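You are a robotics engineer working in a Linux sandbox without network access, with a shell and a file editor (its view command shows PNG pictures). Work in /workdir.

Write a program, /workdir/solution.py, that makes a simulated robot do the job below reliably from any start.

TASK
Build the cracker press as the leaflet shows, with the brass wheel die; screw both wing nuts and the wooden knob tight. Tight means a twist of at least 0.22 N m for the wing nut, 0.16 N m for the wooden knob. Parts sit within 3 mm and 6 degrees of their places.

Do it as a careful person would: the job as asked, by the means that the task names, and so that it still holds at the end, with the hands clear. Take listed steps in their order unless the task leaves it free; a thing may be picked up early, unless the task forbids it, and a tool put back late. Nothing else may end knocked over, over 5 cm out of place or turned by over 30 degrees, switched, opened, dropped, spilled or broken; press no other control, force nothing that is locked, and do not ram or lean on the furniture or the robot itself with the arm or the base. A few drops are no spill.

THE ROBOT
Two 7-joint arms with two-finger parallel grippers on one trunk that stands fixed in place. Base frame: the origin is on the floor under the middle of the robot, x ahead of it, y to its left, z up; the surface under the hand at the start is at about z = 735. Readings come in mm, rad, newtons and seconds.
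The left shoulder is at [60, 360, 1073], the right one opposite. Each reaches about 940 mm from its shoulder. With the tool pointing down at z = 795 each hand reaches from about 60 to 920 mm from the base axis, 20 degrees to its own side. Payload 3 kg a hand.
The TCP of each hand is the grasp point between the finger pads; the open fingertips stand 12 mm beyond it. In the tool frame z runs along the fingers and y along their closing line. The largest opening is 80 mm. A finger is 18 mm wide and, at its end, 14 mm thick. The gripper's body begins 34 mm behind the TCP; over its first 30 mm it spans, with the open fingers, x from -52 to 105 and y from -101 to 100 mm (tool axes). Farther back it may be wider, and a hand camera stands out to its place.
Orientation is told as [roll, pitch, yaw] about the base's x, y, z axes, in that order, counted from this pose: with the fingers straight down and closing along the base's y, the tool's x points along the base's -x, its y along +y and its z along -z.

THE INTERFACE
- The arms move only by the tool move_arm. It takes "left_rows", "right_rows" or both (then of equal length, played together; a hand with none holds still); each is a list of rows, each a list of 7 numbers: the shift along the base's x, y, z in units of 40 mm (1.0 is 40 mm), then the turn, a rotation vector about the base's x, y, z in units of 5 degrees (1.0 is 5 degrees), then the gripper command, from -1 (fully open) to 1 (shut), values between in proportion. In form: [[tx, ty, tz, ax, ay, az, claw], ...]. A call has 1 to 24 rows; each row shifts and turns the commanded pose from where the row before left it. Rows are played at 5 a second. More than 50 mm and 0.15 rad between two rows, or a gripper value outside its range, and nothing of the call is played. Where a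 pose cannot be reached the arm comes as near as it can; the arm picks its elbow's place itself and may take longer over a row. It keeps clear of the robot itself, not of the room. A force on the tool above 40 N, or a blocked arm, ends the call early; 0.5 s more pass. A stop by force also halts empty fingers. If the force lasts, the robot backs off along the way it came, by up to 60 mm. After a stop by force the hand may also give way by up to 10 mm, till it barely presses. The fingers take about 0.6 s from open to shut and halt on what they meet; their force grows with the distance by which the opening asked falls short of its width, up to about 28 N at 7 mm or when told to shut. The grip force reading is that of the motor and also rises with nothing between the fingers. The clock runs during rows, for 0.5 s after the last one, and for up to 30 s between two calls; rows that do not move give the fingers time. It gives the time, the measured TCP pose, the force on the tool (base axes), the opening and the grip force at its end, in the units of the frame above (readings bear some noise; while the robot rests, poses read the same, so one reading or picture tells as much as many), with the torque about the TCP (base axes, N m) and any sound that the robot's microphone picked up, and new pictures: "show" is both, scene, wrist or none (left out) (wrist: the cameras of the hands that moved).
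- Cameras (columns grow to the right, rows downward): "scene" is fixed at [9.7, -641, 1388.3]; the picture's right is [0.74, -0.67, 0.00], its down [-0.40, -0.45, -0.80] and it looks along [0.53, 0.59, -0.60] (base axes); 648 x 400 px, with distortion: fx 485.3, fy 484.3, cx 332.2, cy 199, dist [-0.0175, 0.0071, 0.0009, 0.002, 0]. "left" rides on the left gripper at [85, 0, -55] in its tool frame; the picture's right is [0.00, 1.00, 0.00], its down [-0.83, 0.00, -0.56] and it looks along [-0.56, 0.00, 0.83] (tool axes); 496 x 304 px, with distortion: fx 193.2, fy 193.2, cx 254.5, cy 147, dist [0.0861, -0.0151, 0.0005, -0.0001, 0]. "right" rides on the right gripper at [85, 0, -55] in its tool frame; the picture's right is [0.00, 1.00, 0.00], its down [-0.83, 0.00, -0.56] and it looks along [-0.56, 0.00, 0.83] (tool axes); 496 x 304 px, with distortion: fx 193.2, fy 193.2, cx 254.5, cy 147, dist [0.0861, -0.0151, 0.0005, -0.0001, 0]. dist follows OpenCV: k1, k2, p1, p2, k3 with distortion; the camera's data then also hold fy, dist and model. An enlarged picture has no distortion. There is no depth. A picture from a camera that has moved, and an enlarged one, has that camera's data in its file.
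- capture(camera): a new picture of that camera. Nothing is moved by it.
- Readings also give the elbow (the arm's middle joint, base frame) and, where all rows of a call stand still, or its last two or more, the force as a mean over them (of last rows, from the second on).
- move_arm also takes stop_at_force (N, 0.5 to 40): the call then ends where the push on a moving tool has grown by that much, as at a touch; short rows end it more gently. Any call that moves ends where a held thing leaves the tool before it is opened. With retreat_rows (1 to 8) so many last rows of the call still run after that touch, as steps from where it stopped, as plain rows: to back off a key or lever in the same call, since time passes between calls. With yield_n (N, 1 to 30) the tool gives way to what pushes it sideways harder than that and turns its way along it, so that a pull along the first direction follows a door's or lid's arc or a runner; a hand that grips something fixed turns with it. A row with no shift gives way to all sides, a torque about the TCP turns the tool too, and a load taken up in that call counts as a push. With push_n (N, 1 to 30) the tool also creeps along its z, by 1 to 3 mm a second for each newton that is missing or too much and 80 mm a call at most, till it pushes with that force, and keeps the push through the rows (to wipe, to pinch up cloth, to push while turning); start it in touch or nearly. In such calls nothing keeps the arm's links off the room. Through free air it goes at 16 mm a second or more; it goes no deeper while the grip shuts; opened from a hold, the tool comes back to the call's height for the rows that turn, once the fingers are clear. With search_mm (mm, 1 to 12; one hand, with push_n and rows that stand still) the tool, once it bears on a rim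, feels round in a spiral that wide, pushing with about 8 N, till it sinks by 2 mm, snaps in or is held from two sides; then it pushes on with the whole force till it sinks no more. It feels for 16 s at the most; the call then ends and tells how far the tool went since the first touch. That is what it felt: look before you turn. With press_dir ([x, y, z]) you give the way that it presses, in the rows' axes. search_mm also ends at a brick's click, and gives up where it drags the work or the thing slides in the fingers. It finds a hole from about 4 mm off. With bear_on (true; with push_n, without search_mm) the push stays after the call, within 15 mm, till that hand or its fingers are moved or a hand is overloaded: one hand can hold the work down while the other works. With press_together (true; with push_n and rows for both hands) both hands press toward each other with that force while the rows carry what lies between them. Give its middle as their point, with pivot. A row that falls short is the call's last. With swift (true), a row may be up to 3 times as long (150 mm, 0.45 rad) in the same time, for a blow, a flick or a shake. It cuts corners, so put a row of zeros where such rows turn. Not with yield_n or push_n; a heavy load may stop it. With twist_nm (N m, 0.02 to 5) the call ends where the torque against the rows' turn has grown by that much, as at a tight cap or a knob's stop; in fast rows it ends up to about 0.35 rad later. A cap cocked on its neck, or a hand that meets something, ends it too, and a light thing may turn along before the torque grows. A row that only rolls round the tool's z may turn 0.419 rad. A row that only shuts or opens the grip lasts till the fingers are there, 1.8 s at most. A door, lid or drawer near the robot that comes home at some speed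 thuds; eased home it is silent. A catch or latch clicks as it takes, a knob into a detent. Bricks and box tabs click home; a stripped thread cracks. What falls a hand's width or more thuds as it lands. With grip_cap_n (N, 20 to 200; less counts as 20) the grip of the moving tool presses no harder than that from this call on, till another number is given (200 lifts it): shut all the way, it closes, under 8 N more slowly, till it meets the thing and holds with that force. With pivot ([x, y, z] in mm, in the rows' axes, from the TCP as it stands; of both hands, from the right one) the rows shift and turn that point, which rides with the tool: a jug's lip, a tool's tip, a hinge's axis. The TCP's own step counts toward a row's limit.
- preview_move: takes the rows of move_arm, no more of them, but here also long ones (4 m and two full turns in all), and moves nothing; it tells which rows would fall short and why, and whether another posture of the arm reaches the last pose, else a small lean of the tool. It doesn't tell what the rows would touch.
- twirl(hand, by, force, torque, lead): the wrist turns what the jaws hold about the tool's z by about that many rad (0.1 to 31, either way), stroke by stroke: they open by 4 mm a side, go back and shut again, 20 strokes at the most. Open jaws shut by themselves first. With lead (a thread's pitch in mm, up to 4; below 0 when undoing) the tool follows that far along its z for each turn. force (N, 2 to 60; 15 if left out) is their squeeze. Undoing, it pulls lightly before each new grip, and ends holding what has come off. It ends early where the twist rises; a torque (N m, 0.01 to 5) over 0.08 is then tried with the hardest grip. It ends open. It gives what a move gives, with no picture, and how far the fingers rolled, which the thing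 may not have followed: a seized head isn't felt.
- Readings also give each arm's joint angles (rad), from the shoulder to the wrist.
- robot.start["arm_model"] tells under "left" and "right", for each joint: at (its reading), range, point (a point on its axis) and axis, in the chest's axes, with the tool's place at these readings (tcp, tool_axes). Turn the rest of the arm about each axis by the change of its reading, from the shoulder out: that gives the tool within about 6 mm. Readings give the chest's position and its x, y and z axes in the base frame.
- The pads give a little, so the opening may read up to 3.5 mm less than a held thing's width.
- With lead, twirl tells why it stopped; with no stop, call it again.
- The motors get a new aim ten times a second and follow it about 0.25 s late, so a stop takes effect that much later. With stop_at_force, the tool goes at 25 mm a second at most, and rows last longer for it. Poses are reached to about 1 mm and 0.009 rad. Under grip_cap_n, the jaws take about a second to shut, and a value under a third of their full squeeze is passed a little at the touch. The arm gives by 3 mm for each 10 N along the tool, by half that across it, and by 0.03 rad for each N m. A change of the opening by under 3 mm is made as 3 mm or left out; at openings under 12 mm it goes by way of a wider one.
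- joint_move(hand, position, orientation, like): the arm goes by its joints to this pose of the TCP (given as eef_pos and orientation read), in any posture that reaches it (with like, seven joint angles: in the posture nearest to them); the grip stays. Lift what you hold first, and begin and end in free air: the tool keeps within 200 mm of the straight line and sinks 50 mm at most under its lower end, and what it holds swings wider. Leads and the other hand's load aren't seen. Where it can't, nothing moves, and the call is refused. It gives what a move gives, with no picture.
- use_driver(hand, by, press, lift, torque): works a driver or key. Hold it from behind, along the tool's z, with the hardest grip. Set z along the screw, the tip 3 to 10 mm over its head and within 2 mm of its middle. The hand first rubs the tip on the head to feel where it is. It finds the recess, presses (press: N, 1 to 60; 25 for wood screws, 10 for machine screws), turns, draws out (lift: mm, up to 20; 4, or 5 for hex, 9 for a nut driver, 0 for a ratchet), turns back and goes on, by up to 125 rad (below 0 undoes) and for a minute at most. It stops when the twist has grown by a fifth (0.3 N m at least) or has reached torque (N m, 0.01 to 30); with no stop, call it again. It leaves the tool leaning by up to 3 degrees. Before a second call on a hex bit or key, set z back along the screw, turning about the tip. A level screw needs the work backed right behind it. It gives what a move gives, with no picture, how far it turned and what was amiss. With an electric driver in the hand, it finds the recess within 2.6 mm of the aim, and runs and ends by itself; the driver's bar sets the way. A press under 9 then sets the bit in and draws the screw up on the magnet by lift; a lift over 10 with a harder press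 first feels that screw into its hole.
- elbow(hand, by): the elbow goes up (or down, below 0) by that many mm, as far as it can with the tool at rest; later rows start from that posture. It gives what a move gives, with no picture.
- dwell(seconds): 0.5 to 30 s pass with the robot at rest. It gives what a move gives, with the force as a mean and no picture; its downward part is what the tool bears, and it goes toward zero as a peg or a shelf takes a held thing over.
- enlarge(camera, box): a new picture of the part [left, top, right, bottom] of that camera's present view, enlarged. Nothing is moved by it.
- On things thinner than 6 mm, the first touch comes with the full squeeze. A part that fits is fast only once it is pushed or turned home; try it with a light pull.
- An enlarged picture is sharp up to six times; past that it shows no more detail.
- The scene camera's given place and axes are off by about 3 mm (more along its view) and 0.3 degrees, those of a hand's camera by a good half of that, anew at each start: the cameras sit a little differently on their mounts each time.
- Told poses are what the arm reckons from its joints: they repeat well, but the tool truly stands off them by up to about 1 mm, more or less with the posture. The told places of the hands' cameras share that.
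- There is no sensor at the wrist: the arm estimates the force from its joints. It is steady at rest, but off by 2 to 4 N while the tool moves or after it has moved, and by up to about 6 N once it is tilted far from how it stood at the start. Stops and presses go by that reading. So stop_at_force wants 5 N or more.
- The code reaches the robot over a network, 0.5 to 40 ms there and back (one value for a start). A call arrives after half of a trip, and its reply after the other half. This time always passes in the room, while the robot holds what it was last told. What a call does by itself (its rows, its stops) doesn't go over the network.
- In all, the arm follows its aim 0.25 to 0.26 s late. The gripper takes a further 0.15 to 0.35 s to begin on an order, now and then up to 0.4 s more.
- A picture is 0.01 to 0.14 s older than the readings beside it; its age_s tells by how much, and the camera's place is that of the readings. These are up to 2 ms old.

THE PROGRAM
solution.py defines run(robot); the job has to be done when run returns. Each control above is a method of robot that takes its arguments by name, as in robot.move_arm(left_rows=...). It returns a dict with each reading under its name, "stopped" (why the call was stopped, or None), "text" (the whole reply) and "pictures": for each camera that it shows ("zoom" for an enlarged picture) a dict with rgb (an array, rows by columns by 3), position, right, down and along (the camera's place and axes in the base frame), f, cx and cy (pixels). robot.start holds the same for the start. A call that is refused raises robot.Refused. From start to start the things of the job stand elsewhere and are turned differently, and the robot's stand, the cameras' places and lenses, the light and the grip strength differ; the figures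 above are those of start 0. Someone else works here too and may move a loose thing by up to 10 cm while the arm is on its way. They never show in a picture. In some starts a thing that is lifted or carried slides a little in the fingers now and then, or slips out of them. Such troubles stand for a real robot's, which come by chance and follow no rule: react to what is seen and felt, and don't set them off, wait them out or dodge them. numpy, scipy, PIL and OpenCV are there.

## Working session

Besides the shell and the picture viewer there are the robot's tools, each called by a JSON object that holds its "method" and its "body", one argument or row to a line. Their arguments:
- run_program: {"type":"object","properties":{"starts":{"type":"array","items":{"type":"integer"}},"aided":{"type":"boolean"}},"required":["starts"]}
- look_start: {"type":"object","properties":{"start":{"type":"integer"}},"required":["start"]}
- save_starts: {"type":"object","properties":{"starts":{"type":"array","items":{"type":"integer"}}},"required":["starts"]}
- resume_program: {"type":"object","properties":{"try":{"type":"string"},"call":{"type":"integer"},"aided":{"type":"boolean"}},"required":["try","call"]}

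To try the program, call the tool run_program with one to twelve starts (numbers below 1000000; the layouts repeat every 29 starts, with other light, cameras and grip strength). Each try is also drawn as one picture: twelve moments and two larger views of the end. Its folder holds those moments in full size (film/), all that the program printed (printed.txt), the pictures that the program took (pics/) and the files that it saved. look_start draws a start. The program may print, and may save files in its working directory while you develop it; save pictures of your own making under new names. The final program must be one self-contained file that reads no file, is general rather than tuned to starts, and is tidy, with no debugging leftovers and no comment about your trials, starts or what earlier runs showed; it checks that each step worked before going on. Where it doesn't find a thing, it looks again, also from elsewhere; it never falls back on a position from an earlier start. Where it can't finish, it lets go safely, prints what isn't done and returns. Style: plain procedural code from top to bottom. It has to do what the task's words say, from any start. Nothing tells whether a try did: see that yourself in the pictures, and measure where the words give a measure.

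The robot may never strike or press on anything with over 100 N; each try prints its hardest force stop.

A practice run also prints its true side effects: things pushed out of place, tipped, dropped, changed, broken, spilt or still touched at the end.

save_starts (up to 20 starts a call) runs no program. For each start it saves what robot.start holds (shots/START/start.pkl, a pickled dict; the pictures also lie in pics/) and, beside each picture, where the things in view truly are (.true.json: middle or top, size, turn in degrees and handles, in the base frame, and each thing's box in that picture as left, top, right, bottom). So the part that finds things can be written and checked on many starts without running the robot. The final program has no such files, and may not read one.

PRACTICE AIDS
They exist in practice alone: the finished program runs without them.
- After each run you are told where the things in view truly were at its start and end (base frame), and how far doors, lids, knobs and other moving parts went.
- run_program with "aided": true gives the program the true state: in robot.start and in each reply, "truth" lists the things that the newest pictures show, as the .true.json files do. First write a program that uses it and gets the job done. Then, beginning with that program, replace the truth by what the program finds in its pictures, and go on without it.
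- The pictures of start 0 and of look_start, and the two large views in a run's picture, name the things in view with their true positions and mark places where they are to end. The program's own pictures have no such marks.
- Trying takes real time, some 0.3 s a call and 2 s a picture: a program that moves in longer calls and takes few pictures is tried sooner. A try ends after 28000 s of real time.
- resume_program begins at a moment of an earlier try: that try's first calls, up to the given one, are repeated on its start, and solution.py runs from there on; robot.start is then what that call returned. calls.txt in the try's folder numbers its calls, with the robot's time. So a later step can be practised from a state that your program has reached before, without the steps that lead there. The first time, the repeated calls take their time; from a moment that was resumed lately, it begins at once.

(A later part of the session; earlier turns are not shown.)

```bash
cd /workdir/dev && cat p3_motion.py p4_look.py
```

```text
# ---------------------------------------------------------------- the arms

SHOULDERS = {'left': np.array([60.0, 360.0, 1073.0]), 'right': np.array([60.0, -360.0, 1073.0])}
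MID_ROLL = {'left': -45.0, 'right': 45.0}
FULL_STRETCH = 706.0
FINGERTIP = 12.5
TOUCH = 7.0
# The hand behind the fingers as columns in the tool's frame: x0, x1, y0, y1 and the z of their front.
HAND_BODY = [(-21, 21, -102, 102, -34), (-29, 29, -102, 102, -50), (-53, 0, -16, 16, -43), (72, 106, -13, 13, -44),
             (0, 72, -13, 13, -60), (-44, 44, -18, 18, -105), (-38, 38, -88, 88, -110)]
FOREARM = np.array([(0, 260, -48, 48, -155)])


class Setback(Exception):
    """A step did not go as it should."""


def tcp(hand):
    pose = shift(*now.reading[hand + '_eef_pos'])
    pose[:3, :3] = Rotation.from_euler('xyz', now.reading[hand + '_orientation']).as_matrix()
    return pose @ DOWN


def opening(hand):
    return now.reading[hand + '_gripper_width']


def yaw_of(tool):
    return np.degrees(np.arctan2(-tool[0, 1], tool[1, 1]))


def bearing(hand, tool):
    x, y = tool[:2, 3] - SHOULDERS[hand][:2]
    return np.degrees(np.arctan2(y, x))


def roll_of(hand, tool):
    """How far the last joint is from the middle of its range, which spans 164 degrees either way."""
    return wrap(yaw_of(tool) - bearing(hand, tool) - MID_ROLL[hand])


def arm_frame(hand, tool):
    """The tool's frame, turned about its z so that its x points to the shoulder's side."""
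    x, y, _ = apply(inverse(tool), SHOULDERS[hand])
    return tool @ turn('z', np.degrees(np.arctan2(y, x)))


def wrist(hand, tool):
    return apply(arm_frame(hand, tool), (88, 0, -207))


def stretch(hand, tool):
    return np.linalg.norm(wrist(hand, tool) - SHOULDERS[hand])


def hand_columns(shut, wide):
    """The columns of the whole hand, with its fingers anywhere between two openings."""
    finger = [(-9, 9, 0, 14, FINGERTIP - 2), (-10, 10, 3, 19, -4), (-10.5, 10.5, 9, 25, -13)]
    spans = [(x0, x1, *sorted((s * (shut / 2 + y0), s * (wide / 2 + y1))), z)
             for x0, x1, y0, y1, z in finger for s in SIDES]
    return np.array(spans + HAND_BODY)


def gap_to(columns, points):
    x0, x1, y0, y1, front = columns.T[..., None]
    x, y, z = points.T
    beyond = np.array([np.maximum(x0 - x, x - x1), np.maximum(y0 - y, y - y1), z - front])
    return (np.linalg.norm(np.maximum(beyond, 0), axis=0) + np.minimum(beyond.max(0), 0)).min(initial=99)


def clearance(hand, tool, columns, points):
    """The room between points and a hand that comes to a pose along its fingers, with its wrist and forearm."""
    points = points[points[:, 2] > tool[2, 3] - 90]
    local, behind = apply(inverse(tool), points), apply(inverse(arm_frame(hand, tool)), points)
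    return min(gap_to(columns, local[(np.abs(local[:, :2]) < 125).all(1) & (local[:, 2] < 30)]),
               gap_to(FOREARM, behind[(behind[:, 2] < -130) & (points[:, 2] > TABLE + 50)]))


def corners_of(columns):
    return np.array([(x, y, z) for x0, x1, y0, y1, z in columns for x in (x0, x1) for y in np.linspace(y0, y1, 5)])


def clears_floor(tool, columns, floor):
    """Whether the fingers stay just over a floor, and the rest of the hand a little more."""
    corners = corners_of(columns)
    return (apply(tool, corners)[:, 2] > floor + np.where(corners[:, 2] > -30, 2.5, 4)).all()


def way(hand, start, goal, step):
    """Poses from start to goal, at most step apart, that keep the last joint within its range."""
    spin = roll_of(hand, goal) - roll_of(hand, start) + wrap(bearing(hand, goal) - bearing(hand, start))
    swing = Rotation.from_matrix((turn('z', -spin) @ goal @ inverse(start))[:3, :3]).as_rotvec()
    stride = goal[:3, 3] - start[:3, 3]
    count = int(max(np.linalg.norm(stride) / step, np.hypot(spin, np.degrees(np.linalg.norm(swing))) / 7.5)) + 1
    poses = []
    for t in np.arange(1, count + 1) / count:
        poses.append(shift(*start[:3, 3] + t * stride) @ turn('z', t * spin))
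        poses[-1][:3, :3] = poses[-1][:3, :3] @ Rotation.from_rotvec(t * swing).as_matrix() @ start[:3, :3]
    return poses


def blend(a, b, share):
    """The pose that lies a share of the way from a to b."""
    swing = Rotation.from_matrix(b[:3, :3] @ a[:3, :3].T).as_rotvec()
    pose = shift(*a[:3, 3] + share * (b - a)[:3, 3])
    pose[:3, :3] = Rotation.from_rotvec(share * swing).as_matrix() @ a[:3, :3]
    return pose


def rows_through(hand, poses):
    rows = []
    for a, b in zip([now.aim[hand]] + poses, poses):
        spin = Rotation.from_matrix(b[:3, :3] @ a[:3, :3].T).as_rotvec(degrees=True)
        rows.append([*map(float, (b - a)[:3, 3] / 40), *map(float, spin / 5), now.claw[hand]])
    return rows


def follow_load(hand):
    """Notes where the thing in a hand now is, and whether it is still between the fingers."""
    thing = now.held.get(hand)
    if thing:
        thing['pose'] = tcp(hand) @ thing['in hand']
        if opening(hand) < thing['width'] - 4:
            del now.held[hand]
            thing['lost'] = True
            raise Setback(f'the {thing["kind"]} slipped out of the fingers')


def play(hand, poses, **options):
    """Takes the tool through poses, a row each. Tells why it was stopped, if it was. The arm lands a little off at
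    random, so its aim is taken to lie between where it was sent and where it stands."""
    for k in range(0, len(poses), 24):
        rows, goal = rows_through(hand, poses[k:k + 24]), poses[k:k + 24][-1]
        now.reading = now.robot.move_arm(**{hand + '_rows': rows}, **options)
        stopped = now.reading['stopped']
        far_off = np.linalg.norm((tcp(hand) - goal)[:3, 3]) > 4
        now.aim[hand] = blend(goal, tcp(hand), 1.0 if stopped or far_off or 'push_n' in options else 0.4)
        follow_load(hand)
        if stopped:
            return stopped
    return None


def move(hand, *goals, step=12.0):
    """Goes straight from goal to goal through free air and comes to rest."""
    poses = [pose for a, b in zip((now.aim[hand],) + goals, goals) for pose in way(hand, a, b, step)]
    stopped = play(hand, poses + poses[-1:])
    if stopped:
        raise Setback(f'the {hand} hand was stopped: {stopped}')


def at_height(tool, z):
    return shift(z=z - tool[2, 3]) @ tool


def feel(hand, goal, step=4.0, force=TOUCH):
    """Goes down toward a goal until the tool touches something. Gives the height that is left."""
    play(hand, way(hand, now.aim[hand], goal, step), stop_at_force=force)
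    return tcp(hand)[2, 3] - goal[2, 3]


def claw_for(width):
    return float(np.clip(1 - width / 40, -1, 1))


def set_fingers(hand, width):
    now.claw[hand] = claw_for(width)
    play(hand, [now.aim[hand]])


def obstacles(*but):
    """Points on all that stands on the table."""
    return points_of(things_but(*but, *now.held.values()))


def travel(hand, goal):
    """Rises, crosses over all that stands on the table and stops over a goal."""
    body = corners_of(hand_columns(0, 80))
    if hand in now.held:
        body = np.vstack([body, apply(now.held[hand]['in hand'], SHAPES[now.held[hand]['kind']]['skin'])])
    tall = obstacles()
    tall = tall[tall[:, 2] > TABLE + 150]
    skyline = np.full((130, 160), TABLE + 150, np.float32)
    np.maximum.at(skyline, tuple((tall[:, :2] / 10 + (0, 80)).astype(int).T), tall[:, 2])
    skyline = cv2.dilate(skyline, np.ones((7, 7), np.uint8))
    start = now.aim[hand]
    poses = [start] + way(hand, start, goal, 40)
    needed = []
    for pose in poses:
        points = apply(pose, body)
        under = skyline[tuple(np.clip(points[:, :2] / 10 + (0, 80), 0, (129, 159)).astype(int).T)]
        needed.append(pose[2, 3] + (under + 16 - points[:, 2]).max())
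    needed[0], needed[-1] = max(needed[0], start[2, 3]), max(needed[-1], goal[2, 3])
    order = np.arange(len(poses))
    heights = (np.array(needed) - 22 * np.maximum(np.abs(order - order[:, None]) - 1, 0)).max(1)
    poses = list(map(at_height, poses, heights))
    stopped = play(hand, way(hand, start, poses[0], 25) + poses[1:] + poses[-1:])
    if stopped:
        raise Setback(f'the {hand} hand was stopped: {stopped}')


def park(hand):
    """Takes a hand out of the other's way."""
    side = np.sign(SHOULDERS[hand][1])
    if side * tcp(hand)[1, 3] < 400 or tcp(hand)[2, 3] < 1000:
        travel(hand, shift(460, side * 430, 1030) @ DOWN)


def other_hand(hand):
    return HANDS[hand == 'left']


# ---------------------------------------------------------------- looking

SURVEY = [(430, 300, 12), (520, 170, 15), (610, 390, 15), (720, 220, 12)]
# What is on the table, in the order in which it is sought, and how far above the table it usually rests.
INVENTORY = [('leaflet', 0), ('base', 0), ('left tray', 0), ('right tray', 0),
             ('ring', 4), ('die', 12), ('top plate', 8), ('holder', 12), ('knob', 4),
             ('white spacer', 6), ('white spacer', 6), ('plunger', 4), ('barrel', 4), ('spare die', 12), ('dish', 4),
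             ('black spacer', 4), ('black spacer', 4), ('nut', 4), ('nut', 4)]
SURE = 0.2


def view_from(hand, picture):
    tool = tcp(hand)
    return make_view(picture, tool @ now.mount[hand], placed(fingers(opening(hand)), tool), now.wood[hand])


def wide_view(hand):
    return view_from(hand, now.robot.capture(camera=hand)['pictures'][hand])


def close_view(hand, points, margin):
    """An enlarged view of points, with a margin in mm."""
    lens = now.lens[hand]
    local = apply(inverse(tcp(hand) @ now.mount[hand]), points)
    pixels = local[:, :2] / local[:, 2:] * lens['f'] + (lens['cx'], lens['cy'])
    centre, size = (pixels.max(0) + pixels.min(0)) / 2, np.array(lens['rgb'].shape[1::-1])
    share = np.clip(((np.ptp(pixels, axis=0) + 2 * margin * lens['f'] / local[:, 2].mean()) / size).max(), 0.2, 0.98)
    corner = np.clip(centre - share * size / 2, 0, (1 - share) * size)
    box = [int(v) for v in (*corner, *corner + share * size)]
    return view_from(hand, now.robot.enlarge(camera=hand, box=box)['pictures']['zoom'])


def calibrate(hand):
    """Takes a camera's colour cast from the table, and its true place on the hand from the fingers."""
    lens = now.lens[hand] = now.robot.capture(camera=hand)['pictures'][hand]
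    now.wood[hand] = np.median(lens['rgb'], (0, 1))
    mount = shift(85, 0, -55) @ turn('y', -34.26) @ turn('z', 90)
    picture = now.robot.enlarge(camera=hand, box=[100, 150, 410, 304])['pictures']['zoom']
    view = make_view(picture, mount, [], now.wood[hand])
    tries = [fit(finger_shape(opening(hand)), shift(x=x), [view], [3, 3, 3, 0, 0, 0], 4) for x in (-3, 0, 3)]
    now.mount[hand] = inverse(max(tries, key=lambda result: result[1])[0]) @ mount


def survey():
    """Views of the whole table from both hands."""
    views = []
    for x, y, pitch in SURVEY:
        for hand, side in zip(HANDS, (1, -1)):
            goal = shift(x, side * y, 1040) @ turn('y', pitch) @ DOWN
            if hand not in now.held:
                now.claw[hand] = -1.0
                travel(hand, goal)
                if hand not in now.mount:
                    calibrate(hand)
                views.append(wide_view(hand))
    return views


def rests_of(kind, level, leans=None):
    return [resting(kind, lean, TABLE + level) for lean in leans or ((0, 90) if kind == 'nut' else (0,))]


def take_stock():
    """Finds all things on the table."""
    views = survey()
    for kind, level in INVENTORY:
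        area = {'left tray': WORK_AREA[:2] + (0, WORK_AREA[3]), 'right tray': WORK_AREA[:3] + (0,)}.get(kind, WORK_AREA)
        pose, score = find(kind, rests_of(kind, level), views, area, now.things)
        if pose is not None:
            now.things.append(dict(kind=kind, pose=pose, level=level, built=kind == 'base', lost=False))


def things_but(*but):
    return [thing for thing in now.things if not thing['lost'] and not any(thing is other for other in but)]


def named(kind):
    return next(thing for thing in now.things if thing['kind'] == kind)


def screens(thing):
    """The solids that may hide a thing."""
    return solids_of([other for other in things_but(thing) if apart(other['pose'], thing['pose']) < 260
                      and 'tray' not in other['kind']])


def set_pose(thing, pose):
    """Notes where a thing is; the base takes along what is built on it."""
    change = pose @ inverse(thing['pose'])
    for other in now.things:
        if other is thing or thing['kind'] == 'base' and other['built']:
            other['pose'] = change @ other['pose']


def spot(thing, views):
    """Finds a thing in the views where it was, or else where someone may have moved it. Tells its score."""
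    kind = thing['kind']
    pose, score = match(kind, thing['pose'], views, 5, screens(thing))
    if score < 0.45:
        x, y = thing['pose'][:2, 3]
        known = [other for other in things_but(thing) if not (thing['built'] and other['built'])]
        elsewhere, merit = find(kind, rests_of(kind, thing['level']), views, (x - 190, x + 190, y - 190, y + 190), known)
        if merit > max(SURE, 1.4 * score):
            pose, score = elsewhere, merit
    if score > SURE and np.abs(points_of([thing]) - apply(pose, SHAPES[kind]['skin'])).max() > 2.5:
        set_pose(thing, pose)
    return score


def check_around(thing, views):
    """Finds a thing and its loose neighbours in the views. Tells whether all still stand where they stood."""
    still = True
    for other in [thing] + [other for other in things_but(thing, *now.held.values()) if other['kind'] in GRIPS
                            and not other['built'] and apart(other['pose'], thing['pose']) < 200]:
        before = other['pose']
        face = apply(before, SHAPES[other['kind']]['face'])
        if other is thing or any(in_sight(view, face, screens(other)).mean() > 0.7 for view in views):
            spot(other, views)
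            still &= apart(before, other['pose']) < 8
    return still
```

```bash
cd /workdir/dev && cat p5_take.py p6_build.py
```

```text
# ---------------------------------------------------------------- taking

# How a thing is held: its width, how far above its foot the TCP is, the step between the fingers' possible headings.
GRIPS = {'black spacer': (18, 43, 5), 'white spacer': (18, 87, 5), 'dish': (57, 24, 5), 'holder': (57.5, 24, 5),
         'die': (48, 17.5, 5), 'barrel': (48, 75, 5), 'plunger': (9.5, 116, 90), 'top plate': (52, 17, 180),
         'nut': (17, 17, 180), 'ring': (30, 19, 5), 'knob': (48, 32, 5)}


def merit(hand, tool, columns, points, rise):
    """How well a tool pose suits an arm that comes down to it from rise above; at 0 or less it won't do."""
    roll = abs(roll_of(hand, tool))
    reach = max(stretch(hand, shift(z=z) @ tool) for z in (0, rise))
    if roll > 135 or reach > FULL_STRETCH or wrist(hand, tool)[2] < TABLE + 120:
        return -99.0
    heights = (0,) if tilt(tool) > 165 else (0, 25, 60, 120)
    room = min(clearance(hand, shift(z=z) @ tool, columns, points) for z in heights)
    return min(room - 2, 12) * (1 - roll / 500)


def near(points, pose, radius=300):
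    return points[np.hypot(*(points[:, :2] - pose[:2, 3]).T) < radius]


def turns_of(period):
    return [turn('z', yaw) for yaw in range(0, 360, period or 5)]


def gape(width):
    return min(width + 13, 80)


def pick_up(hand, thing, grasp, width, cock=np.eye(4)):
    """Looks at a thing from above and from close by, grips it and lifts it off. A grasp is the tool's pose in the
    thing's frame once the fingers are shut; they come to it turned by cock. Tells whether it took the thing; it
    doesn't if things have been moved."""
    kind, model, approach = thing['kind'], SHAPES[thing['kind']], grasp @ cock
    park(other_hand(hand))
    now.claw[hand] = claw_for(gape(width))
    travel(hand, shift(z=60) @ thing['pose'] @ approach)
    views = [wide_view(hand)]
    if not check_around(thing, views):
        return False
    top = apply(thing['pose'], model['skin'])[:, 2].max()
    move(hand, at_height(thing['pose'] @ approach, top + 38), step=16)
    views.append(close_view(hand, apply(thing['pose'], model['skin']), 10))
    pose, score = match(kind, thing['pose'], views, 4, screens(thing))
    if match(kind, pose, views[1:], 2, screens(thing))[1] < max(SURE, score) / 2:
        raise Setback(f'the {kind} is not where it was')
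    before, thing['pose'], tool = thing['pose'] @ approach, pose, pose @ approach
    if np.abs(tool - before)[:3, :3].max() > 0.15:
        return False
    move(hand, at_height(tool, top + 18))
    if feel(hand, tool, 5) > 3:
        raise Setback(f'the fingers met something on their way to the {kind}')
    set_fingers(hand, 0)
    if not -5.5 < opening(hand) - width < 5:
        raise Setback(f'the fingers did not close on the {kind}')
    thing['in hand'], thing['width'] = inverse(grasp), opening(hand)
    thing['in hand'][[0, 2], 3] = (inverse(tcp(hand)) @ pose)[[0, 2], 3]
    now.held[hand] = thing
    move(hand, shift(z=30) @ now.aim[hand], step=8)
    return True


def upright(pose, pivot=(0, 0, 0)):
    """A pose without its tilt, turned about a point of its own."""
    return shift(*apply(pose, pivot)) @ turn('z', heading(pose)) @ shift(*-np.array(pivot, float))


def see_in_hand(hand, views):
    """Measures how a thing sits in the fingers."""
    thing, tool = now.held[hand], tcp(hand)
    model = SHAPES[thing['kind']]
    freedom = [1.5, 0.3, 4, 0.5, 2, 3 * (model['period'] > 0)]
    pose, score = fit(model, thing['pose'], views, freedom, 4, axes=tool, pivot=apply(tool, (0, 0, 5)))
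    square = DOWN @ inverse(tool) @ pose
    thing['in hand'] = DOWN @ (upright(square) if tilt(square) < 1.5 else square)
    follow_load(hand)
    return score


def let_go(hand):
    thing = now.held.pop(hand)
    set_fingers(hand, opening(hand) + 12)
    return thing


# ---------------------------------------------------------------- building

def stage(kind, guide, x, seat, entry, lowest=0.0):
    """A step of the leaflet: a part goes on a guide, x from its middle along the line of the posts. Over the table,
    seat is the height at which it comes to rest, entry that at which it meets the guide, and lowest the least height
    of the TCP that leaves the hand clear."""
    return SimpleNamespace(kind=kind, guide=guide, x=x, seat=TABLE + seat, entry=TABLE + entry, lowest=TABLE + lowest)


STEPS = [*(stage('black spacer', 'base', s * POST_X, 18, POST_TOP, 162) for s in SIDES),
         stage('dish', 'base', 0, 18, 22), stage('holder', 'base', 0, 64, POST_TOP),
         stage('die', 'holder', 0, 72, 89, 101), stage('barrel', 'holder', 0, 82, 89),
         stage('plunger', 'barrel', 0, 82, 162),
         *(stage('white spacer', 'base', s * POST_X, 72, POST_TOP, 162) for s in SIDES),
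         stage('top plate', 'plunger', 0, 162, 222, 192)]


def seat_of(step, height):
    """The pose of a step's part, headed as the base is, on its way down."""
    return shift(*named(step.guide)['pose'][:2, 3], height) @ turn('z', heading(named('base')['pose'])) @ shift(step.x)


def best_turn(hand, thing, step, in_hand):
    """The merit of the best of a seat's equal turns for a thing that is held so, and that turn."""
    width, seat = GRIPS[step.kind][0], seat_of(step, step.seat)
    guides = [named(step.guide)] if step.lowest > TABLE and not step.x else []
    columns, points, options = hand_columns(width, width + 12), near(obstacles(thing, *guides), seat), []
    for spin in turns_of(SHAPES[step.kind]['period']):
        tool = seat @ spin @ inverse(in_hand)
        low, high = max(tool[2, 3], step.lowest), tool[2, 3] + max(step.entry, TABLE + POST_TOP) - step.seat + 16
        options.append((merit(hand, at_height(tool, low), columns, points, high - low), spin))
    return max(options, key=lambda option: option[0])


def plan_grasp(thing, step, pose):
    """The best hand and grasp, after their merit, that take a thing that stands so straight to its seat."""
    width, height, period = GRIPS[thing['kind']]
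    columns, points = hand_columns(width, gape(width)), near(obstacles(thing), pose)
    options = []
    for hand in HANDS if tilt(pose) < 25 else ():
        there = None
        for spin in turns_of(period):
            grasp = shift(z=height) @ spin @ DOWN
            here = merit(hand, pose @ grasp, columns, points, 180)
            if here > 0:
                if there is None or SHAPES[thing['kind']]['period']:
                    there = best_turn(hand, thing, step, inverse(grasp))[0]
                if there > 0:
                    ease = 1 - stretch(hand, pose @ grasp) / 1000
                    options.append((min(here, there) + 0.2 * (here + there) + ease, hand, grasp))
    return max(options, key=lambda option: option[0], default=(0, None, None))


def guide_view(hand, step):
    rim = circle(8 if step.x or step.guide == 'plunger' else 30, 0, n=8)[:, :3]
    if step.kind == 'holder':
        rim = np.array([(s * POST_X, 0, 0) for s in SIDES])
    return close_view(hand, np.vstack([apply(seat_of(step, step.entry - z), rim) for z in (0, 15)]), 10)


def see_guide(step, views):
    """Measures where the top of a step's guide is."""
    guide = named(step.guide)
    top = seat_of(step, step.entry)[:3, 3]
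    freedom = [2, 2, 1, 0.3, 0.3, 1.5 * (SHAPES[step.guide]['period'] > 0)]
    pose, score = fit(SHAPES[step.guide], guide['pose'], views, freedom, 3, screens(guide), pivot=top)
    if score < SURE:
        raise Setback(f'the {step.guide} is not to be seen')
    set_pose(guide, at_height(upright(pose, apply(inverse(guide['pose']), top)), guide['pose'][2, 3]))


def line_up(hand, step):
    """Carries the held thing over its guide, looks at both from three places and lines them up. Gives its turn."""
    thing = now.held[hand]
    for _ in range(3):
        spin = best_turn(hand, thing, step, thing['in hand'])[1]
        swing = turn('z', -np.copysign(75, roll_of(hand, seat_of(step, step.entry) @ spin @ inverse(thing['in hand']))))
        views = []
        for aside in (swing, np.eye(4)):
            travel(hand, seat_of(step, step.entry + 20) @ aside @ spin @ inverse(thing['in hand']) @ shift(x=-35))
            views.append(wide_view(hand))
            if not check_around(named('base'), views):
                break
            views.append(guide_view(hand, step))
        else:
            break
    else:
        raise Setback('the base does not stay in its place')
    see_in_hand(hand, views[2:3] + [close_view(hand, apply(thing['pose'], SHAPES[step.kind]['skin']), 8)])
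    see_guide(step, views)
    over = seat_of(step, step.entry + 12) @ spin @ inverse(thing['in hand'])
    move(hand, at_height(over, now.aim[hand][2, 3]), over)
    views.append(guide_view(hand, step))
    see_guide(step, views)
    close = seat_of(step, step.entry + 5) @ spin @ inverse(thing['in hand'])
    move(hand, close)
    if apart(tcp(hand), close) > 0.6:
        move(hand, close)
    return spin


def sink(hand, height):
    """Lowers the TCP to a height, feeling for the hole where the held thing bears on a rim. Tells if it got there."""
    for _ in range(2):
        start = now.aim[hand]
        slow = at_height(start, max(start[2, 3] - 18, height))
        play(hand, way(hand, start, slow, 2.5) + way(hand, slow, at_height(start, height), 5), stop_at_force=12)
        if tcp(hand)[2, 3] > height + 4:
            play(hand, [now.aim[hand]] * 2, push_n=8, search_mm=4)
        if tcp(hand)[2, 3] <= height + 4:
            return True
    return False


def insert(hand, step):
    """Puts the held thing on its guide, lowers it as far as the hand can go and lets go."""
    thing = now.held[hand]
    spin = line_up(hand, step)
    home = seat_of(step, step.seat) @ spin
    if not sink(hand, max((home @ inverse(thing['in hand']))[2, 3] - 1, step.lowest)):
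        move(hand, at_height(now.aim[hand], tcp(hand)[2, 3] + step.entry + 12 - thing['pose'][2, 3]))
        raise Setback(f'the {step.kind} does not go on')
    let_go(hand)
    thing['pose'], thing['built'] = home, True
    move(hand, shift(z=50) @ now.aim[hand], step=16)
    views = [close_view(hand, apply(home, SHAPES[step.kind]['skin']), 15)]
    match(step.kind, home, views, 4, screens(thing))
```

```bash
cd /workdir/dev && cat p7_shift.py p9_job.py hook.py r1.py build.sh tv.py
```

```text
# ---------------------------------------------------------------- making things ready to be taken

# How a thing that lies on its side is held: its width and how far from its foot.
SIDE_GRIPS = {'nut': (37.5, 14), 'ring': (30, 8), 'black spacer': (18, 38), 'white spacer': (18, 70),
              'barrel': (48, 66), 'plunger': (9.5, 100), 'knob': (48, 29), 'die': (48, 6), 'dish': (57, 12)}
STEEPEST = 56
LYING = {'plunger': 97, 'knob': 118}


def slanted_grasps(kind, pose):
    """Grasps with a leaning tool, each with a cocking that the closing fingers will take out, and with its width."""
    if tilt(pose) < 45:
        width, height, period = GRIPS[kind]
        slides, cocks = ((0, -35, 35), (0, -8, 8)) if kind == 'top plate' else ((0,), (0,))
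        return [(shift(x, 0, height + abs(cock) / 3) @ spin @ DOWN @ turn('y', lean), turn('x', cock), width)
                for spin in turns_of(max(period, 15)) for lean in (0, -8, 8, -16, 16, -24, 24)
                for x in slides for cock in cocks]
    width, height = SIDE_GRIPS.get(kind, (0, 0))
    grasps = [(shift(z=height) @ turn('z', spin) @ DOWN @ turn('y', lean) @ shift(-x, 0, -z), np.eye(4), width)
              for spin in (-90, 90) for lean in range(-140, 141, 4)
              for x, z in ((0, 4), (0, 7), (2.5, 8.5), (-3.5, 8.5)) if width]
    if kind == 'nut':
        over_boss = inverse(pose) @ shift(*apply(pose, (0, 0, 6)) + (0, 0, 15)) @ turn('z', heading(pose))
        grasps += [(over_boss @ turn('z', spin) @ DOWN @ shift(x), turn('z', cock), width)
                   for spin, width in ((0, 13), (90, 16), (180, 13), (270, 16))
                   for cock, x in ((0, 0), (-15, 0), (15, 0), (-30, 0), (30, 0), (2, -5), (2, 5))]
    return grasps


def can_put(tool, width):
    return tilt(tool) > 180 - STEEPEST and clears_floor(tool, hand_columns(width, width + 12), 0)


def stance(kind, in_hand, width):
    """The pose, over a floor at the origin, in which a hand can stand a thing that it holds so most nearly upright."""
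    points, tool = SHAPES[kind]['skin'], inverse(in_hand)
    foot = np.hypot(*points[points[:, 2] < 1, :2].T).max()
    axis = unit(np.cross(tool[:3, 2], (0, 0, -1)))
    for degrees in np.arange(0, 0.7 * np.degrees(np.arctan2(foot, height_of(kind) / 2)), 2):
        pose = np.eye(4)
        pose[:3, :3] = Rotation.from_rotvec(degrees * axis, degrees=True).as_matrix()
        pose[2, 3] = -apply(pose, points)[:, 2].min()
        if can_put(pose @ tool, width):
            return pose
    return None


def slanted_plans(thing, pose):
    """The hands and slanted grasps that take a thing from a pose, best first, each after whether it can stand it up."""
    kind, options = thing['kind'], []
    points = near(obstacles(thing), pose)
    floor = floor_at(middle(kind, pose))
    for grasp, cock, width in slanted_grasps(kind, pose):
        tool, columns = pose @ grasp @ cock, hand_columns(width, gape(width))
        if tilt(tool) > 180 - STEEPEST and clears_floor(tool, columns, floor):
            standing = stance(kind, inverse(grasp), width)
            cost = (30 if standing is None else tilt(standing) / 3) + (180 - tilt(tool)) / 10
            cost += tilt(cock) + abs(heading(cock)) / 5
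            for hand in HANDS:
                value = merit(hand, tool, columns, points, 180)
                if value > 0:
                    rank = cost + stretch(hand, tool) / 200 - min(value, 6)
                    options.append((rank, standing is not None, hand, grasp, cock, width))
    return [option[1:] for option in sorted(options, key=lambda option: option[0])]


def free_spots(thing):
    """Places on and between the trays with room for a thing, the roomiest and nearest first."""
    trays = [other['pose'][:2, 3] for other in now.things if 'tray' in other['kind']]
    (x0, y0), (x1, y1) = np.min(trays, 0) - 100, np.max(trays, 0) + 100
    spots = np.array([(x, y, floor_at((x, y, 0))) for x in np.arange(x0, x1, 25) for y in np.arange(y0, y1, 25)])
    room = cKDTree(obstacles(thing)[:, :2]).query(spots[:, :2])[0]
    cost = np.hypot(*(spots[:, :2] - thing['pose'][:2, 3]).T) / 10 - np.minimum(room, 55)
    return [shift(*spots[k]) for k in np.argsort(cost) if room[k] > 22]


def plan_put(hand, thing, in_hand, width, step):
    """Where to put a thing that is held so: upright where it can be taken straight to its seat, or else on its side
    where it can be stood up."""
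    kind, columns = thing['kind'], hand_columns(width, width + 12)
    standing, everything = stance(kind, in_hand, width), obstacles(thing)
    rest = resting(kind, LYING.get(kind, 90), 0) if standing is None else standing
    tree, trials = cKDTree(everything[:, :2]), 0
    for spot in free_spots(thing)[:80] if can_put(rest @ inverse(in_hand), width) else ():
        points, poses = near(everything, spot), [spot @ spin @ rest for spin in turns_of(15)]
        poses = [pose for pose in poses if tree.query(apply(pose, SHAPES[kind]['skin'])[::7, :2])[0].min() > 12]
        merits = [merit(hand, pose @ inverse(in_hand), columns, points, 180) for pose in poses]
        if max(merits, default=0) > 5 and trials < 20:
            pose, trials = poses[np.argmax(merits)], trials + 1
            if standing is None and any(plan[0] for plan in slanted_plans(thing, pose)):
                return pose
            if standing is not None and plan_grasp(thing, step, at_height(upright(pose), spot[2, 3]))[0] > 5:
                return pose
    return None


def plan_shift(thing, step):
    """The hand, grasp, cocking and width with which to take a thing that is on its side, far off or hemmed in."""
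    plans = slanted_plans(thing, thing['pose'])
    for stands_up in (True, False):
        for _, hand, grasp, cock, width in [plan for plan in plans if plan[0] == stands_up][:8:2]:
            if plan_put(hand, thing, inverse(grasp), width, step) is not None:
                return hand, grasp, cock, width
    raise Setback(f'there is no way to take the {thing["kind"]}')


def set_down(hand, step):
    """Puts the held thing on a free spot."""
    thing = now.held[hand]
    pose = plan_put(hand, thing, thing['in hand'], thing['width'], step)
    if pose is None:
        raise Setback(f'there is no place to put the {thing["kind"]}')
    tool = pose @ inverse(thing['in hand'])
    travel(hand, shift(z=60) @ tool)
    move(hand, shift(z=12) @ tool)
    feel(hand, shift(z=-1) @ tool, 2)
    let_go(hand)
    thing['pose'] = pose if tilt(pose) > 45 else at_height(upright(pose), floor_at(pose[:3, 3]))
    thing['level'] = floor_at(pose[:3, 3]) - TABLE
    move(hand, shift(z=40) @ now.aim[hand], step=10)


def overreach(pose):
    """How far a post of a base that stands so lies beyond an arm's reach."""
    posts = apply(pose, [(s * POST_X, 0, 0) for s in SIDES])
    return max(np.hypot(*(posts - shoulder)[:, :2].T).max() for shoulder in SHOULDERS.values()) - 765


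def base_stride():
    """The shortest free way by which the base comes within reach of both arms."""
    base = named('base')
    tree, rim = cKDTree(obstacles(base)[:, :2]), apply(base['pose'], SHAPES['base']['edges'][:, :3])[:, :2]
    strides = [np.array([-x, y]) for x in range(0, 131, 5) for y in range(-60, 61, 5)]
    strides.sort(key=lambda stride: 10 * max(overreach(shift(*stride) @ base['pose']) + 4, 0) + np.hypot(*stride))
    return next(stride for stride in strides
                if not stride.any() or all(tree.query(rim + t * stride)[0].min() > 6 for t in (0.3, 0.6, 1)))


def bring_base_near():
    """Where a post is beyond an arm's reach, slides the base toward the robot, with the fingers spread in its ring."""
    base, stride = named('base'), base_stride()
    if overreach(base['pose']) <= 0 or not stride.any():
        return
    points = near(obstacles(), base['pose'])
    points = points[points[:, 2] > TABLE + 30]
    grasps = [(hand, shift(z=18 + FINGERTIP) @ spin @ DOWN) for hand in HANDS for spin in turns_of(5)]
    hand, grasp = max(grasps, key=lambda option: merit(option[0], base['pose'] @ option[1], hand_columns(0, 36),
                                                       points, 190))
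    park(other_hand(hand))
    now.claw[hand] = claw_for(10)
    travel(hand, base['pose'] @ grasp)
    if check_around(base, [wide_view(hand)]):
        move(hand, shift(z=160) @ base['pose'] @ grasp, shift(z=15) @ base['pose'] @ grasp)
        if feel(hand, shift(z=-2) @ base['pose'] @ grasp, 2) < 5:
            move(hand, shift(z=0.8) @ at_height(now.aim[hand], tcp(hand)[2, 3]))
            set_fingers(hand, 32)
            move(hand, shift(*stride) @ now.aim[hand], step=5)
            set_pose(base, shift(*stride) @ base['pose'])
            set_fingers(hand, 10)
        move(hand, shift(z=190) @ now.aim[hand], step=16)
        check_around(base, [wide_view(hand)])


# ---------------------------------------------------------------- the job

def fetch(step):
    """Takes a step's part in a hand that can bring it to its seat, first standing it elsewhere if need be."""
    for _ in range(8):
        loose = [thing for thing in things_but() if thing['kind'] == step.kind and not thing['built']]
        if not loose:
            raise Setback(f'no {step.kind} is to be found')
        plans = [(*plan_grasp(thing, step, thing['pose']), thing) for thing in loose]
        _, hand, grasp, thing = max(plans, key=lambda plan: plan[0])
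        if hand:
            if pick_up(hand, thing, grasp, GRIPS[step.kind][0]):
                return
        else:
            hand, grasp, cock, width = plan_shift(thing, step)
            if pick_up(hand, thing, grasp, width, cock):
                see_in_hand(hand, [close_view(hand, points_of([thing]), 8)])
                set_down(hand, step)
    raise Setback(f'the {step.kind} cannot be taken')


def install(step):
    if not now.held:
        fetch(step)
    insert(*now.held, step)


def begin(robot):
    now.robot, now.reading, now.things = robot, robot.start, []
    now.claw, now.held, now.mount, now.wood, now.lens = dict.fromkeys(HANDS, -1.0), {}, {}, {}, {}
    now.aim = {hand: tcp(hand) for hand in HANDS}


def run(robot):
    begin(robot)
    take_stock()
    for step in STEPS:
        install(step)


# ================= development hook (not part of the final program)
import pickle, os, time, sys, traceback
np.set_printoptions(precision=1, suppress=True, linewidth=200)
DEV = SimpleNamespace(calls=0, truth={}, n=0, log=open('log.txt', 'w', buffering=1), t0=time.time())
NAMES={'press base':'base','steel drip dish':'dish','short black spacer':'black spacer','long white spacer':'white spacer','die holder':'holder','red top plate':'top plate','brass wheel die':'die','steel ribbon die':'spare die','press barrel':'barrel','plunger':'plunger','blue stop ring':'ring','wing nut':'nut','wooden knob':'knob','press parts tray':'left tray','press fittings tray':'right tray'}
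def L(*a): print('[%d %.0fs]' % (DEV.calls, now.reading.get('clock', 0)), *a, file=DEV.log)
def P(p): return '(%.1f %.1f %.1f h%.1f t%.1f)' % (*p[:3, 3], heading(p), tilt(p))
def T(p): return '(%.1f %.1f %.1f y%.1f t%.1f)' % (*p[:3, 3], yaw_of(p), 180 - tilt(p))
class Proxy:
    def __init__(s, r): s.r = r; s.start = r.start; s.Refused = r.Refused
    def __getattr__(s, k):
        f = getattr(s.r, k)
        def g(**kw):
            r = f(**kw); DEV.calls += 1
            if r.get('truth'): DEV.truth = r['truth']
            if k not in ('capture', 'enlarge', 'preview_move'):
                h = kw.get('hand') or ('left' if 'left_rows' in kw else 'right'); old = now.reading; now.reading = r
                rows = kw.get(h + '_rows', [])
                L('  ', k if k != 'move_arm' else 'mv', h[0], len(rows), T(tcp(h)), 'w%.1f' % opening(h), 'F', np.array(r[h + '_ft_force']), 'Mz%.2f' % r[h + '_moment'][2], 'q7 %.0f' % np.degrees(r[h + '_joint angles'][6]),
                  {a: b for a, b in kw.items() if 'rows' not in a and a != 'hand'} or '', 'STOP ' + r['stopped'].split(': ', 1)[-1][:70] if r['stopped'] else '', r.get('heard') or '')
                if k != 'move_arm' or 'search_mm' in kw or 'twist_nm' in kw and r['stopped']: L(r['text'].split('clock:')[0][:400].replace('\n', '|'))
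                now.reading = old
            return r
        return g
_make_view = make_view
def make_view(picture, camera, screen, wood):
    v = _make_view(picture, camera, screen, wood); DEV.n += 1; v['id'] = DEV.n
    os.makedirs('v', exist_ok=True); pickle.dump((picture, camera, screen, wood), open('v/%03d.pkl' % DEV.n, 'wb'))
    return v
_fit = fit; DEV.depth = 0; DEV.fits = []
def fit(model, pose, views, freedom, reach, others=(), axes=None, pivot=None):
    out, score = _fit(model, pose, views, freedom, reach, others, axes, pivot)
    kind = next((k for k, m in SHAPES.items() if m is model), 'fingers')
    if not DEV.depth:
        DEV.fits.append(dict(kind=kind, pose=pose, views=[v['id'] for v in views], freedom=freedom, reach=reach, others=list(others), axes=axes, pivot=pivot, out=out, score=score, call=DEV.calls))
        near_ = [t for t in DEV.truth if NAMES.get(t['name']) == kind]; tr = ''
        if near_:
            m = middle(kind, out); t = min(near_, key=lambda t: np.linalg.norm(m - t['centre'])); tr = 'err %s yaw %d tilt %d' % (m - t['centre'], t['yaw'], t['tilt'])
        d = out[:3, 3] - pose[:3, 3]
        L('fit#%d' % (len(DEV.fits) - 1), kind, [v['id'] for v in views], P(out), 'moved', d if axes is None else d @ axes[:3, :3], 's%.2f' % score, tr)
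    return out, score
_find = find
def find(kind, *a):
    DEV.depth += 1
    try: r = _find(kind, *a)
    finally: DEV.depth -= 1
    L('find', kind, None if r[0] is None else P(r[0]), 's%.2f' % r[1]); return r
def traced(name, show=lambda r: ''):
    f = globals()[name]
    def g(*a, **k):
        t = time.process_time(); r = f(*a, **k); L(name, *[x for x in a if isinstance(x, str)], '->', show(r), 'cpu %.1f' % (time.process_time() - t)); return r
    globals()[name] = g
def checkpoint(tag):
    state = {k: v for k, v in vars(now).items() if k not in ('robot', 'reading')}
    pickle.dump(state, open('ck_%s.pkl' % tag, 'wb')); pickle.dump(DEV.fits, open('fits.pkl', 'wb'))
    L('==== checkpoint', tag, 'real %.0f' % (time.time() - DEV.t0))
def restore(robot, path):
    begin(Proxy(robot)); vars(now).update(pickle.load(open(path, 'rb'))); now.aim = {hand: tcp(hand) for hand in HANDS}
traced('plan_shift', lambda r: (r[0], T(r[1]), r[3]))
traced('plan_put', lambda r: r is not None and P(r))
traced('bring_base_near', lambda r: r)
def steps_from(first):
    try:
        if first < 0:
            take_stock(); checkpoint('stock'); bring_base_near(); checkpoint('base')
        for k, step in list(enumerate(STEPS))[max(first,0):]:
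            for attempt in range(2):
                try:
                    install(step); checkpoint(k); break
                except Setback as why:
                    L('SETBACK', why); print(k, why)
                    if not now.held: raise
            else: break
    except Exception:
        traceback.print_exc(file=sys.stdout); checkpoint('fail')
def run(robot):
    begin(Proxy(robot)); steps_from(-1)
#!/bin/sh
# build.sh [runner]  -> solution.py (with dev hook if a runner is given)
cd /workdir/dev
if [ -n "$1" ]; then cat p[1-9]_*.py hook.py $1 > ../solution.py; else cat p[1-9]_*.py > ../solution.py; fi
python -m pyflakes ../solution.py 2>/dev/null; python -c "import ast;ast.parse(open('/workdir/solution.py').read())"
import pickle,glob,json,time,sys
from PIL import Image
for _f in sorted(glob.glob('/workdir/dev/p[1-9]_*.py')): exec(compile(open(_f).read(),_f,'exec'))
def tool(pos,ori):
    T=shift(*pos); T[:3,:3]=Rotation.from_euler('xyz',ori).as_matrix(); return T@DOWN
def campose(p):
    T=shift(*p['position']); T[:3,:3]=Rotation.from_matrix(np.array([p['right'],p['down'],p['along']]).T).as_matrix(); return T
NOM=shift(85,0,-55); NOM[:3,:3]=Rotation.from_matrix(np.array([[0,1,0],[-.8265,0,-.563],[-.563,0,.8265]]).T).as_matrix()
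def draw(view,items,s=2,crop=None):
    im=cv2.resize(np.clip(view['rgb']*130,0,255).astype(np.uint8),None,fx=s,fy=s,interpolation=cv2.INTER_CUBIC)
    for model,pose,*o in items:
        e=seen_outline(model,pose,view,o[0] if o else [])
        for u,v in project(view,apply(pose,e[:,:3]))[0]: cv2.circle(im,(int(round((u+.5)*s-.5)),int(round((v+.5)*s-.5))),1 if s>1 else 0,(0,255,0),-1)
    if crop: im=im[crop[1]*s:crop[3]*s,crop[0]*s:crop[2]*s]
    return im
def grid(ims,cols,out='/workdir/dev/m.png'):
    h=max(i.shape[0] for i in ims); w=max(i.shape[1] for i in ims); rows=(len(ims)+cols-1)//cols
    W=np.zeros((h*rows,w*cols,3),np.uint8)
    for k,i in enumerate(ims): W[(k//cols)*h:(k//cols)*h+i.shape[0],(k%cols)*w:(k%cols)*w+i.shape[1]]=i
    Image.fromarray(W).save(out)
def logs(): 
    for d in sorted(glob.glob('/workdir/runs/010_*')+glob.glob('/workdir/runs/009_*')):
        log,tr=pickle.load(open(d+'/log.pkl','rb')); yield int(d.split('start')[1]),log,tr

NAMES={'press base':'base','steel drip dish':'dish','short black spacer':'black spacer','long white spacer':'white spacer','die holder':'holder','red top plate':'top plate','brass wheel die':'die','steel ribbon die':'spare die','press barrel':'barrel','plunger':'plunger','blue stop ring':'ring','wing nut':'nut','wooden knob':'knob','press parts tray':'left tray','press fittings tray':'right tray'}
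def views_of(log):
    mount={};wood={}
    for h in HANDS:
        e=[e for e in log if e['hand']==h and e['tag']=='wide0'][0]; wood[h]=np.median(e['pic']['rgb'],(0,1))
        e=[e for e in log if e['hand']==h and e['tag']=='fingers'][0]
        P,sc=fit(finger_shape(e['w']),np.eye(4),[make_view(e['pic'],NOM,[],wood[h])],[3,3,3,0,0,0],4); mount[h]=inverse(P)@NOM
    out=[]
    for e in log:
        if e['tag'].startswith('wide'):
            T=tool(e['pos'],e['ori']); out.append(make_view(e['pic'],T@mount[e['hand']],placed(fingers(e['w']),T),wood[e['hand']]))
    return out
def true_pose(t):
    return shift(t['centre'][0],t['centre'][1],t['centre'][2]-t['size'][2]/2)@turn('z',t['yaw'])
np.set_printoptions(precision=2,suppress=True,linewidth=200)
def run_dir(r): return glob.glob('/workdir/runs/%s*'%r)[0]
def V(r,i): return make_view(*pickle.load(open(run_dir(r)+'/v/%03d.pkl'%i,'rb')))
def F(r): return pickle.load(open(run_dir(r)+'/fits.pkl','rb'))
def show(r,specs,cols=2,s=2,out='/workdir/dev/m.png'):
    """specs: list of (view id, [fit numbers])"""
    f=F(r); grid([draw(V(r,i),[(SHAPES[f[k]['kind']],f[k]['out'],f[k]['others']) for k in ks],s) for i,ks in specs],cols,out)
def load(r,tag): vars(now).update(pickle.load(open(run_dir(r)+'/ck_%s.pkl'%tag,'rb')))
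def crop(view,items,point,half=40,s=5):
    u,v=project(view,np.array([point],float))[0][0].round().astype(int); H,W=view['clear'].shape
    u=int(np.clip(u,half,W-half)); v=int(np.clip(v,half,H-half))
    return draw(view,items,s,(u-half,v-half,u+half,v+half))
```

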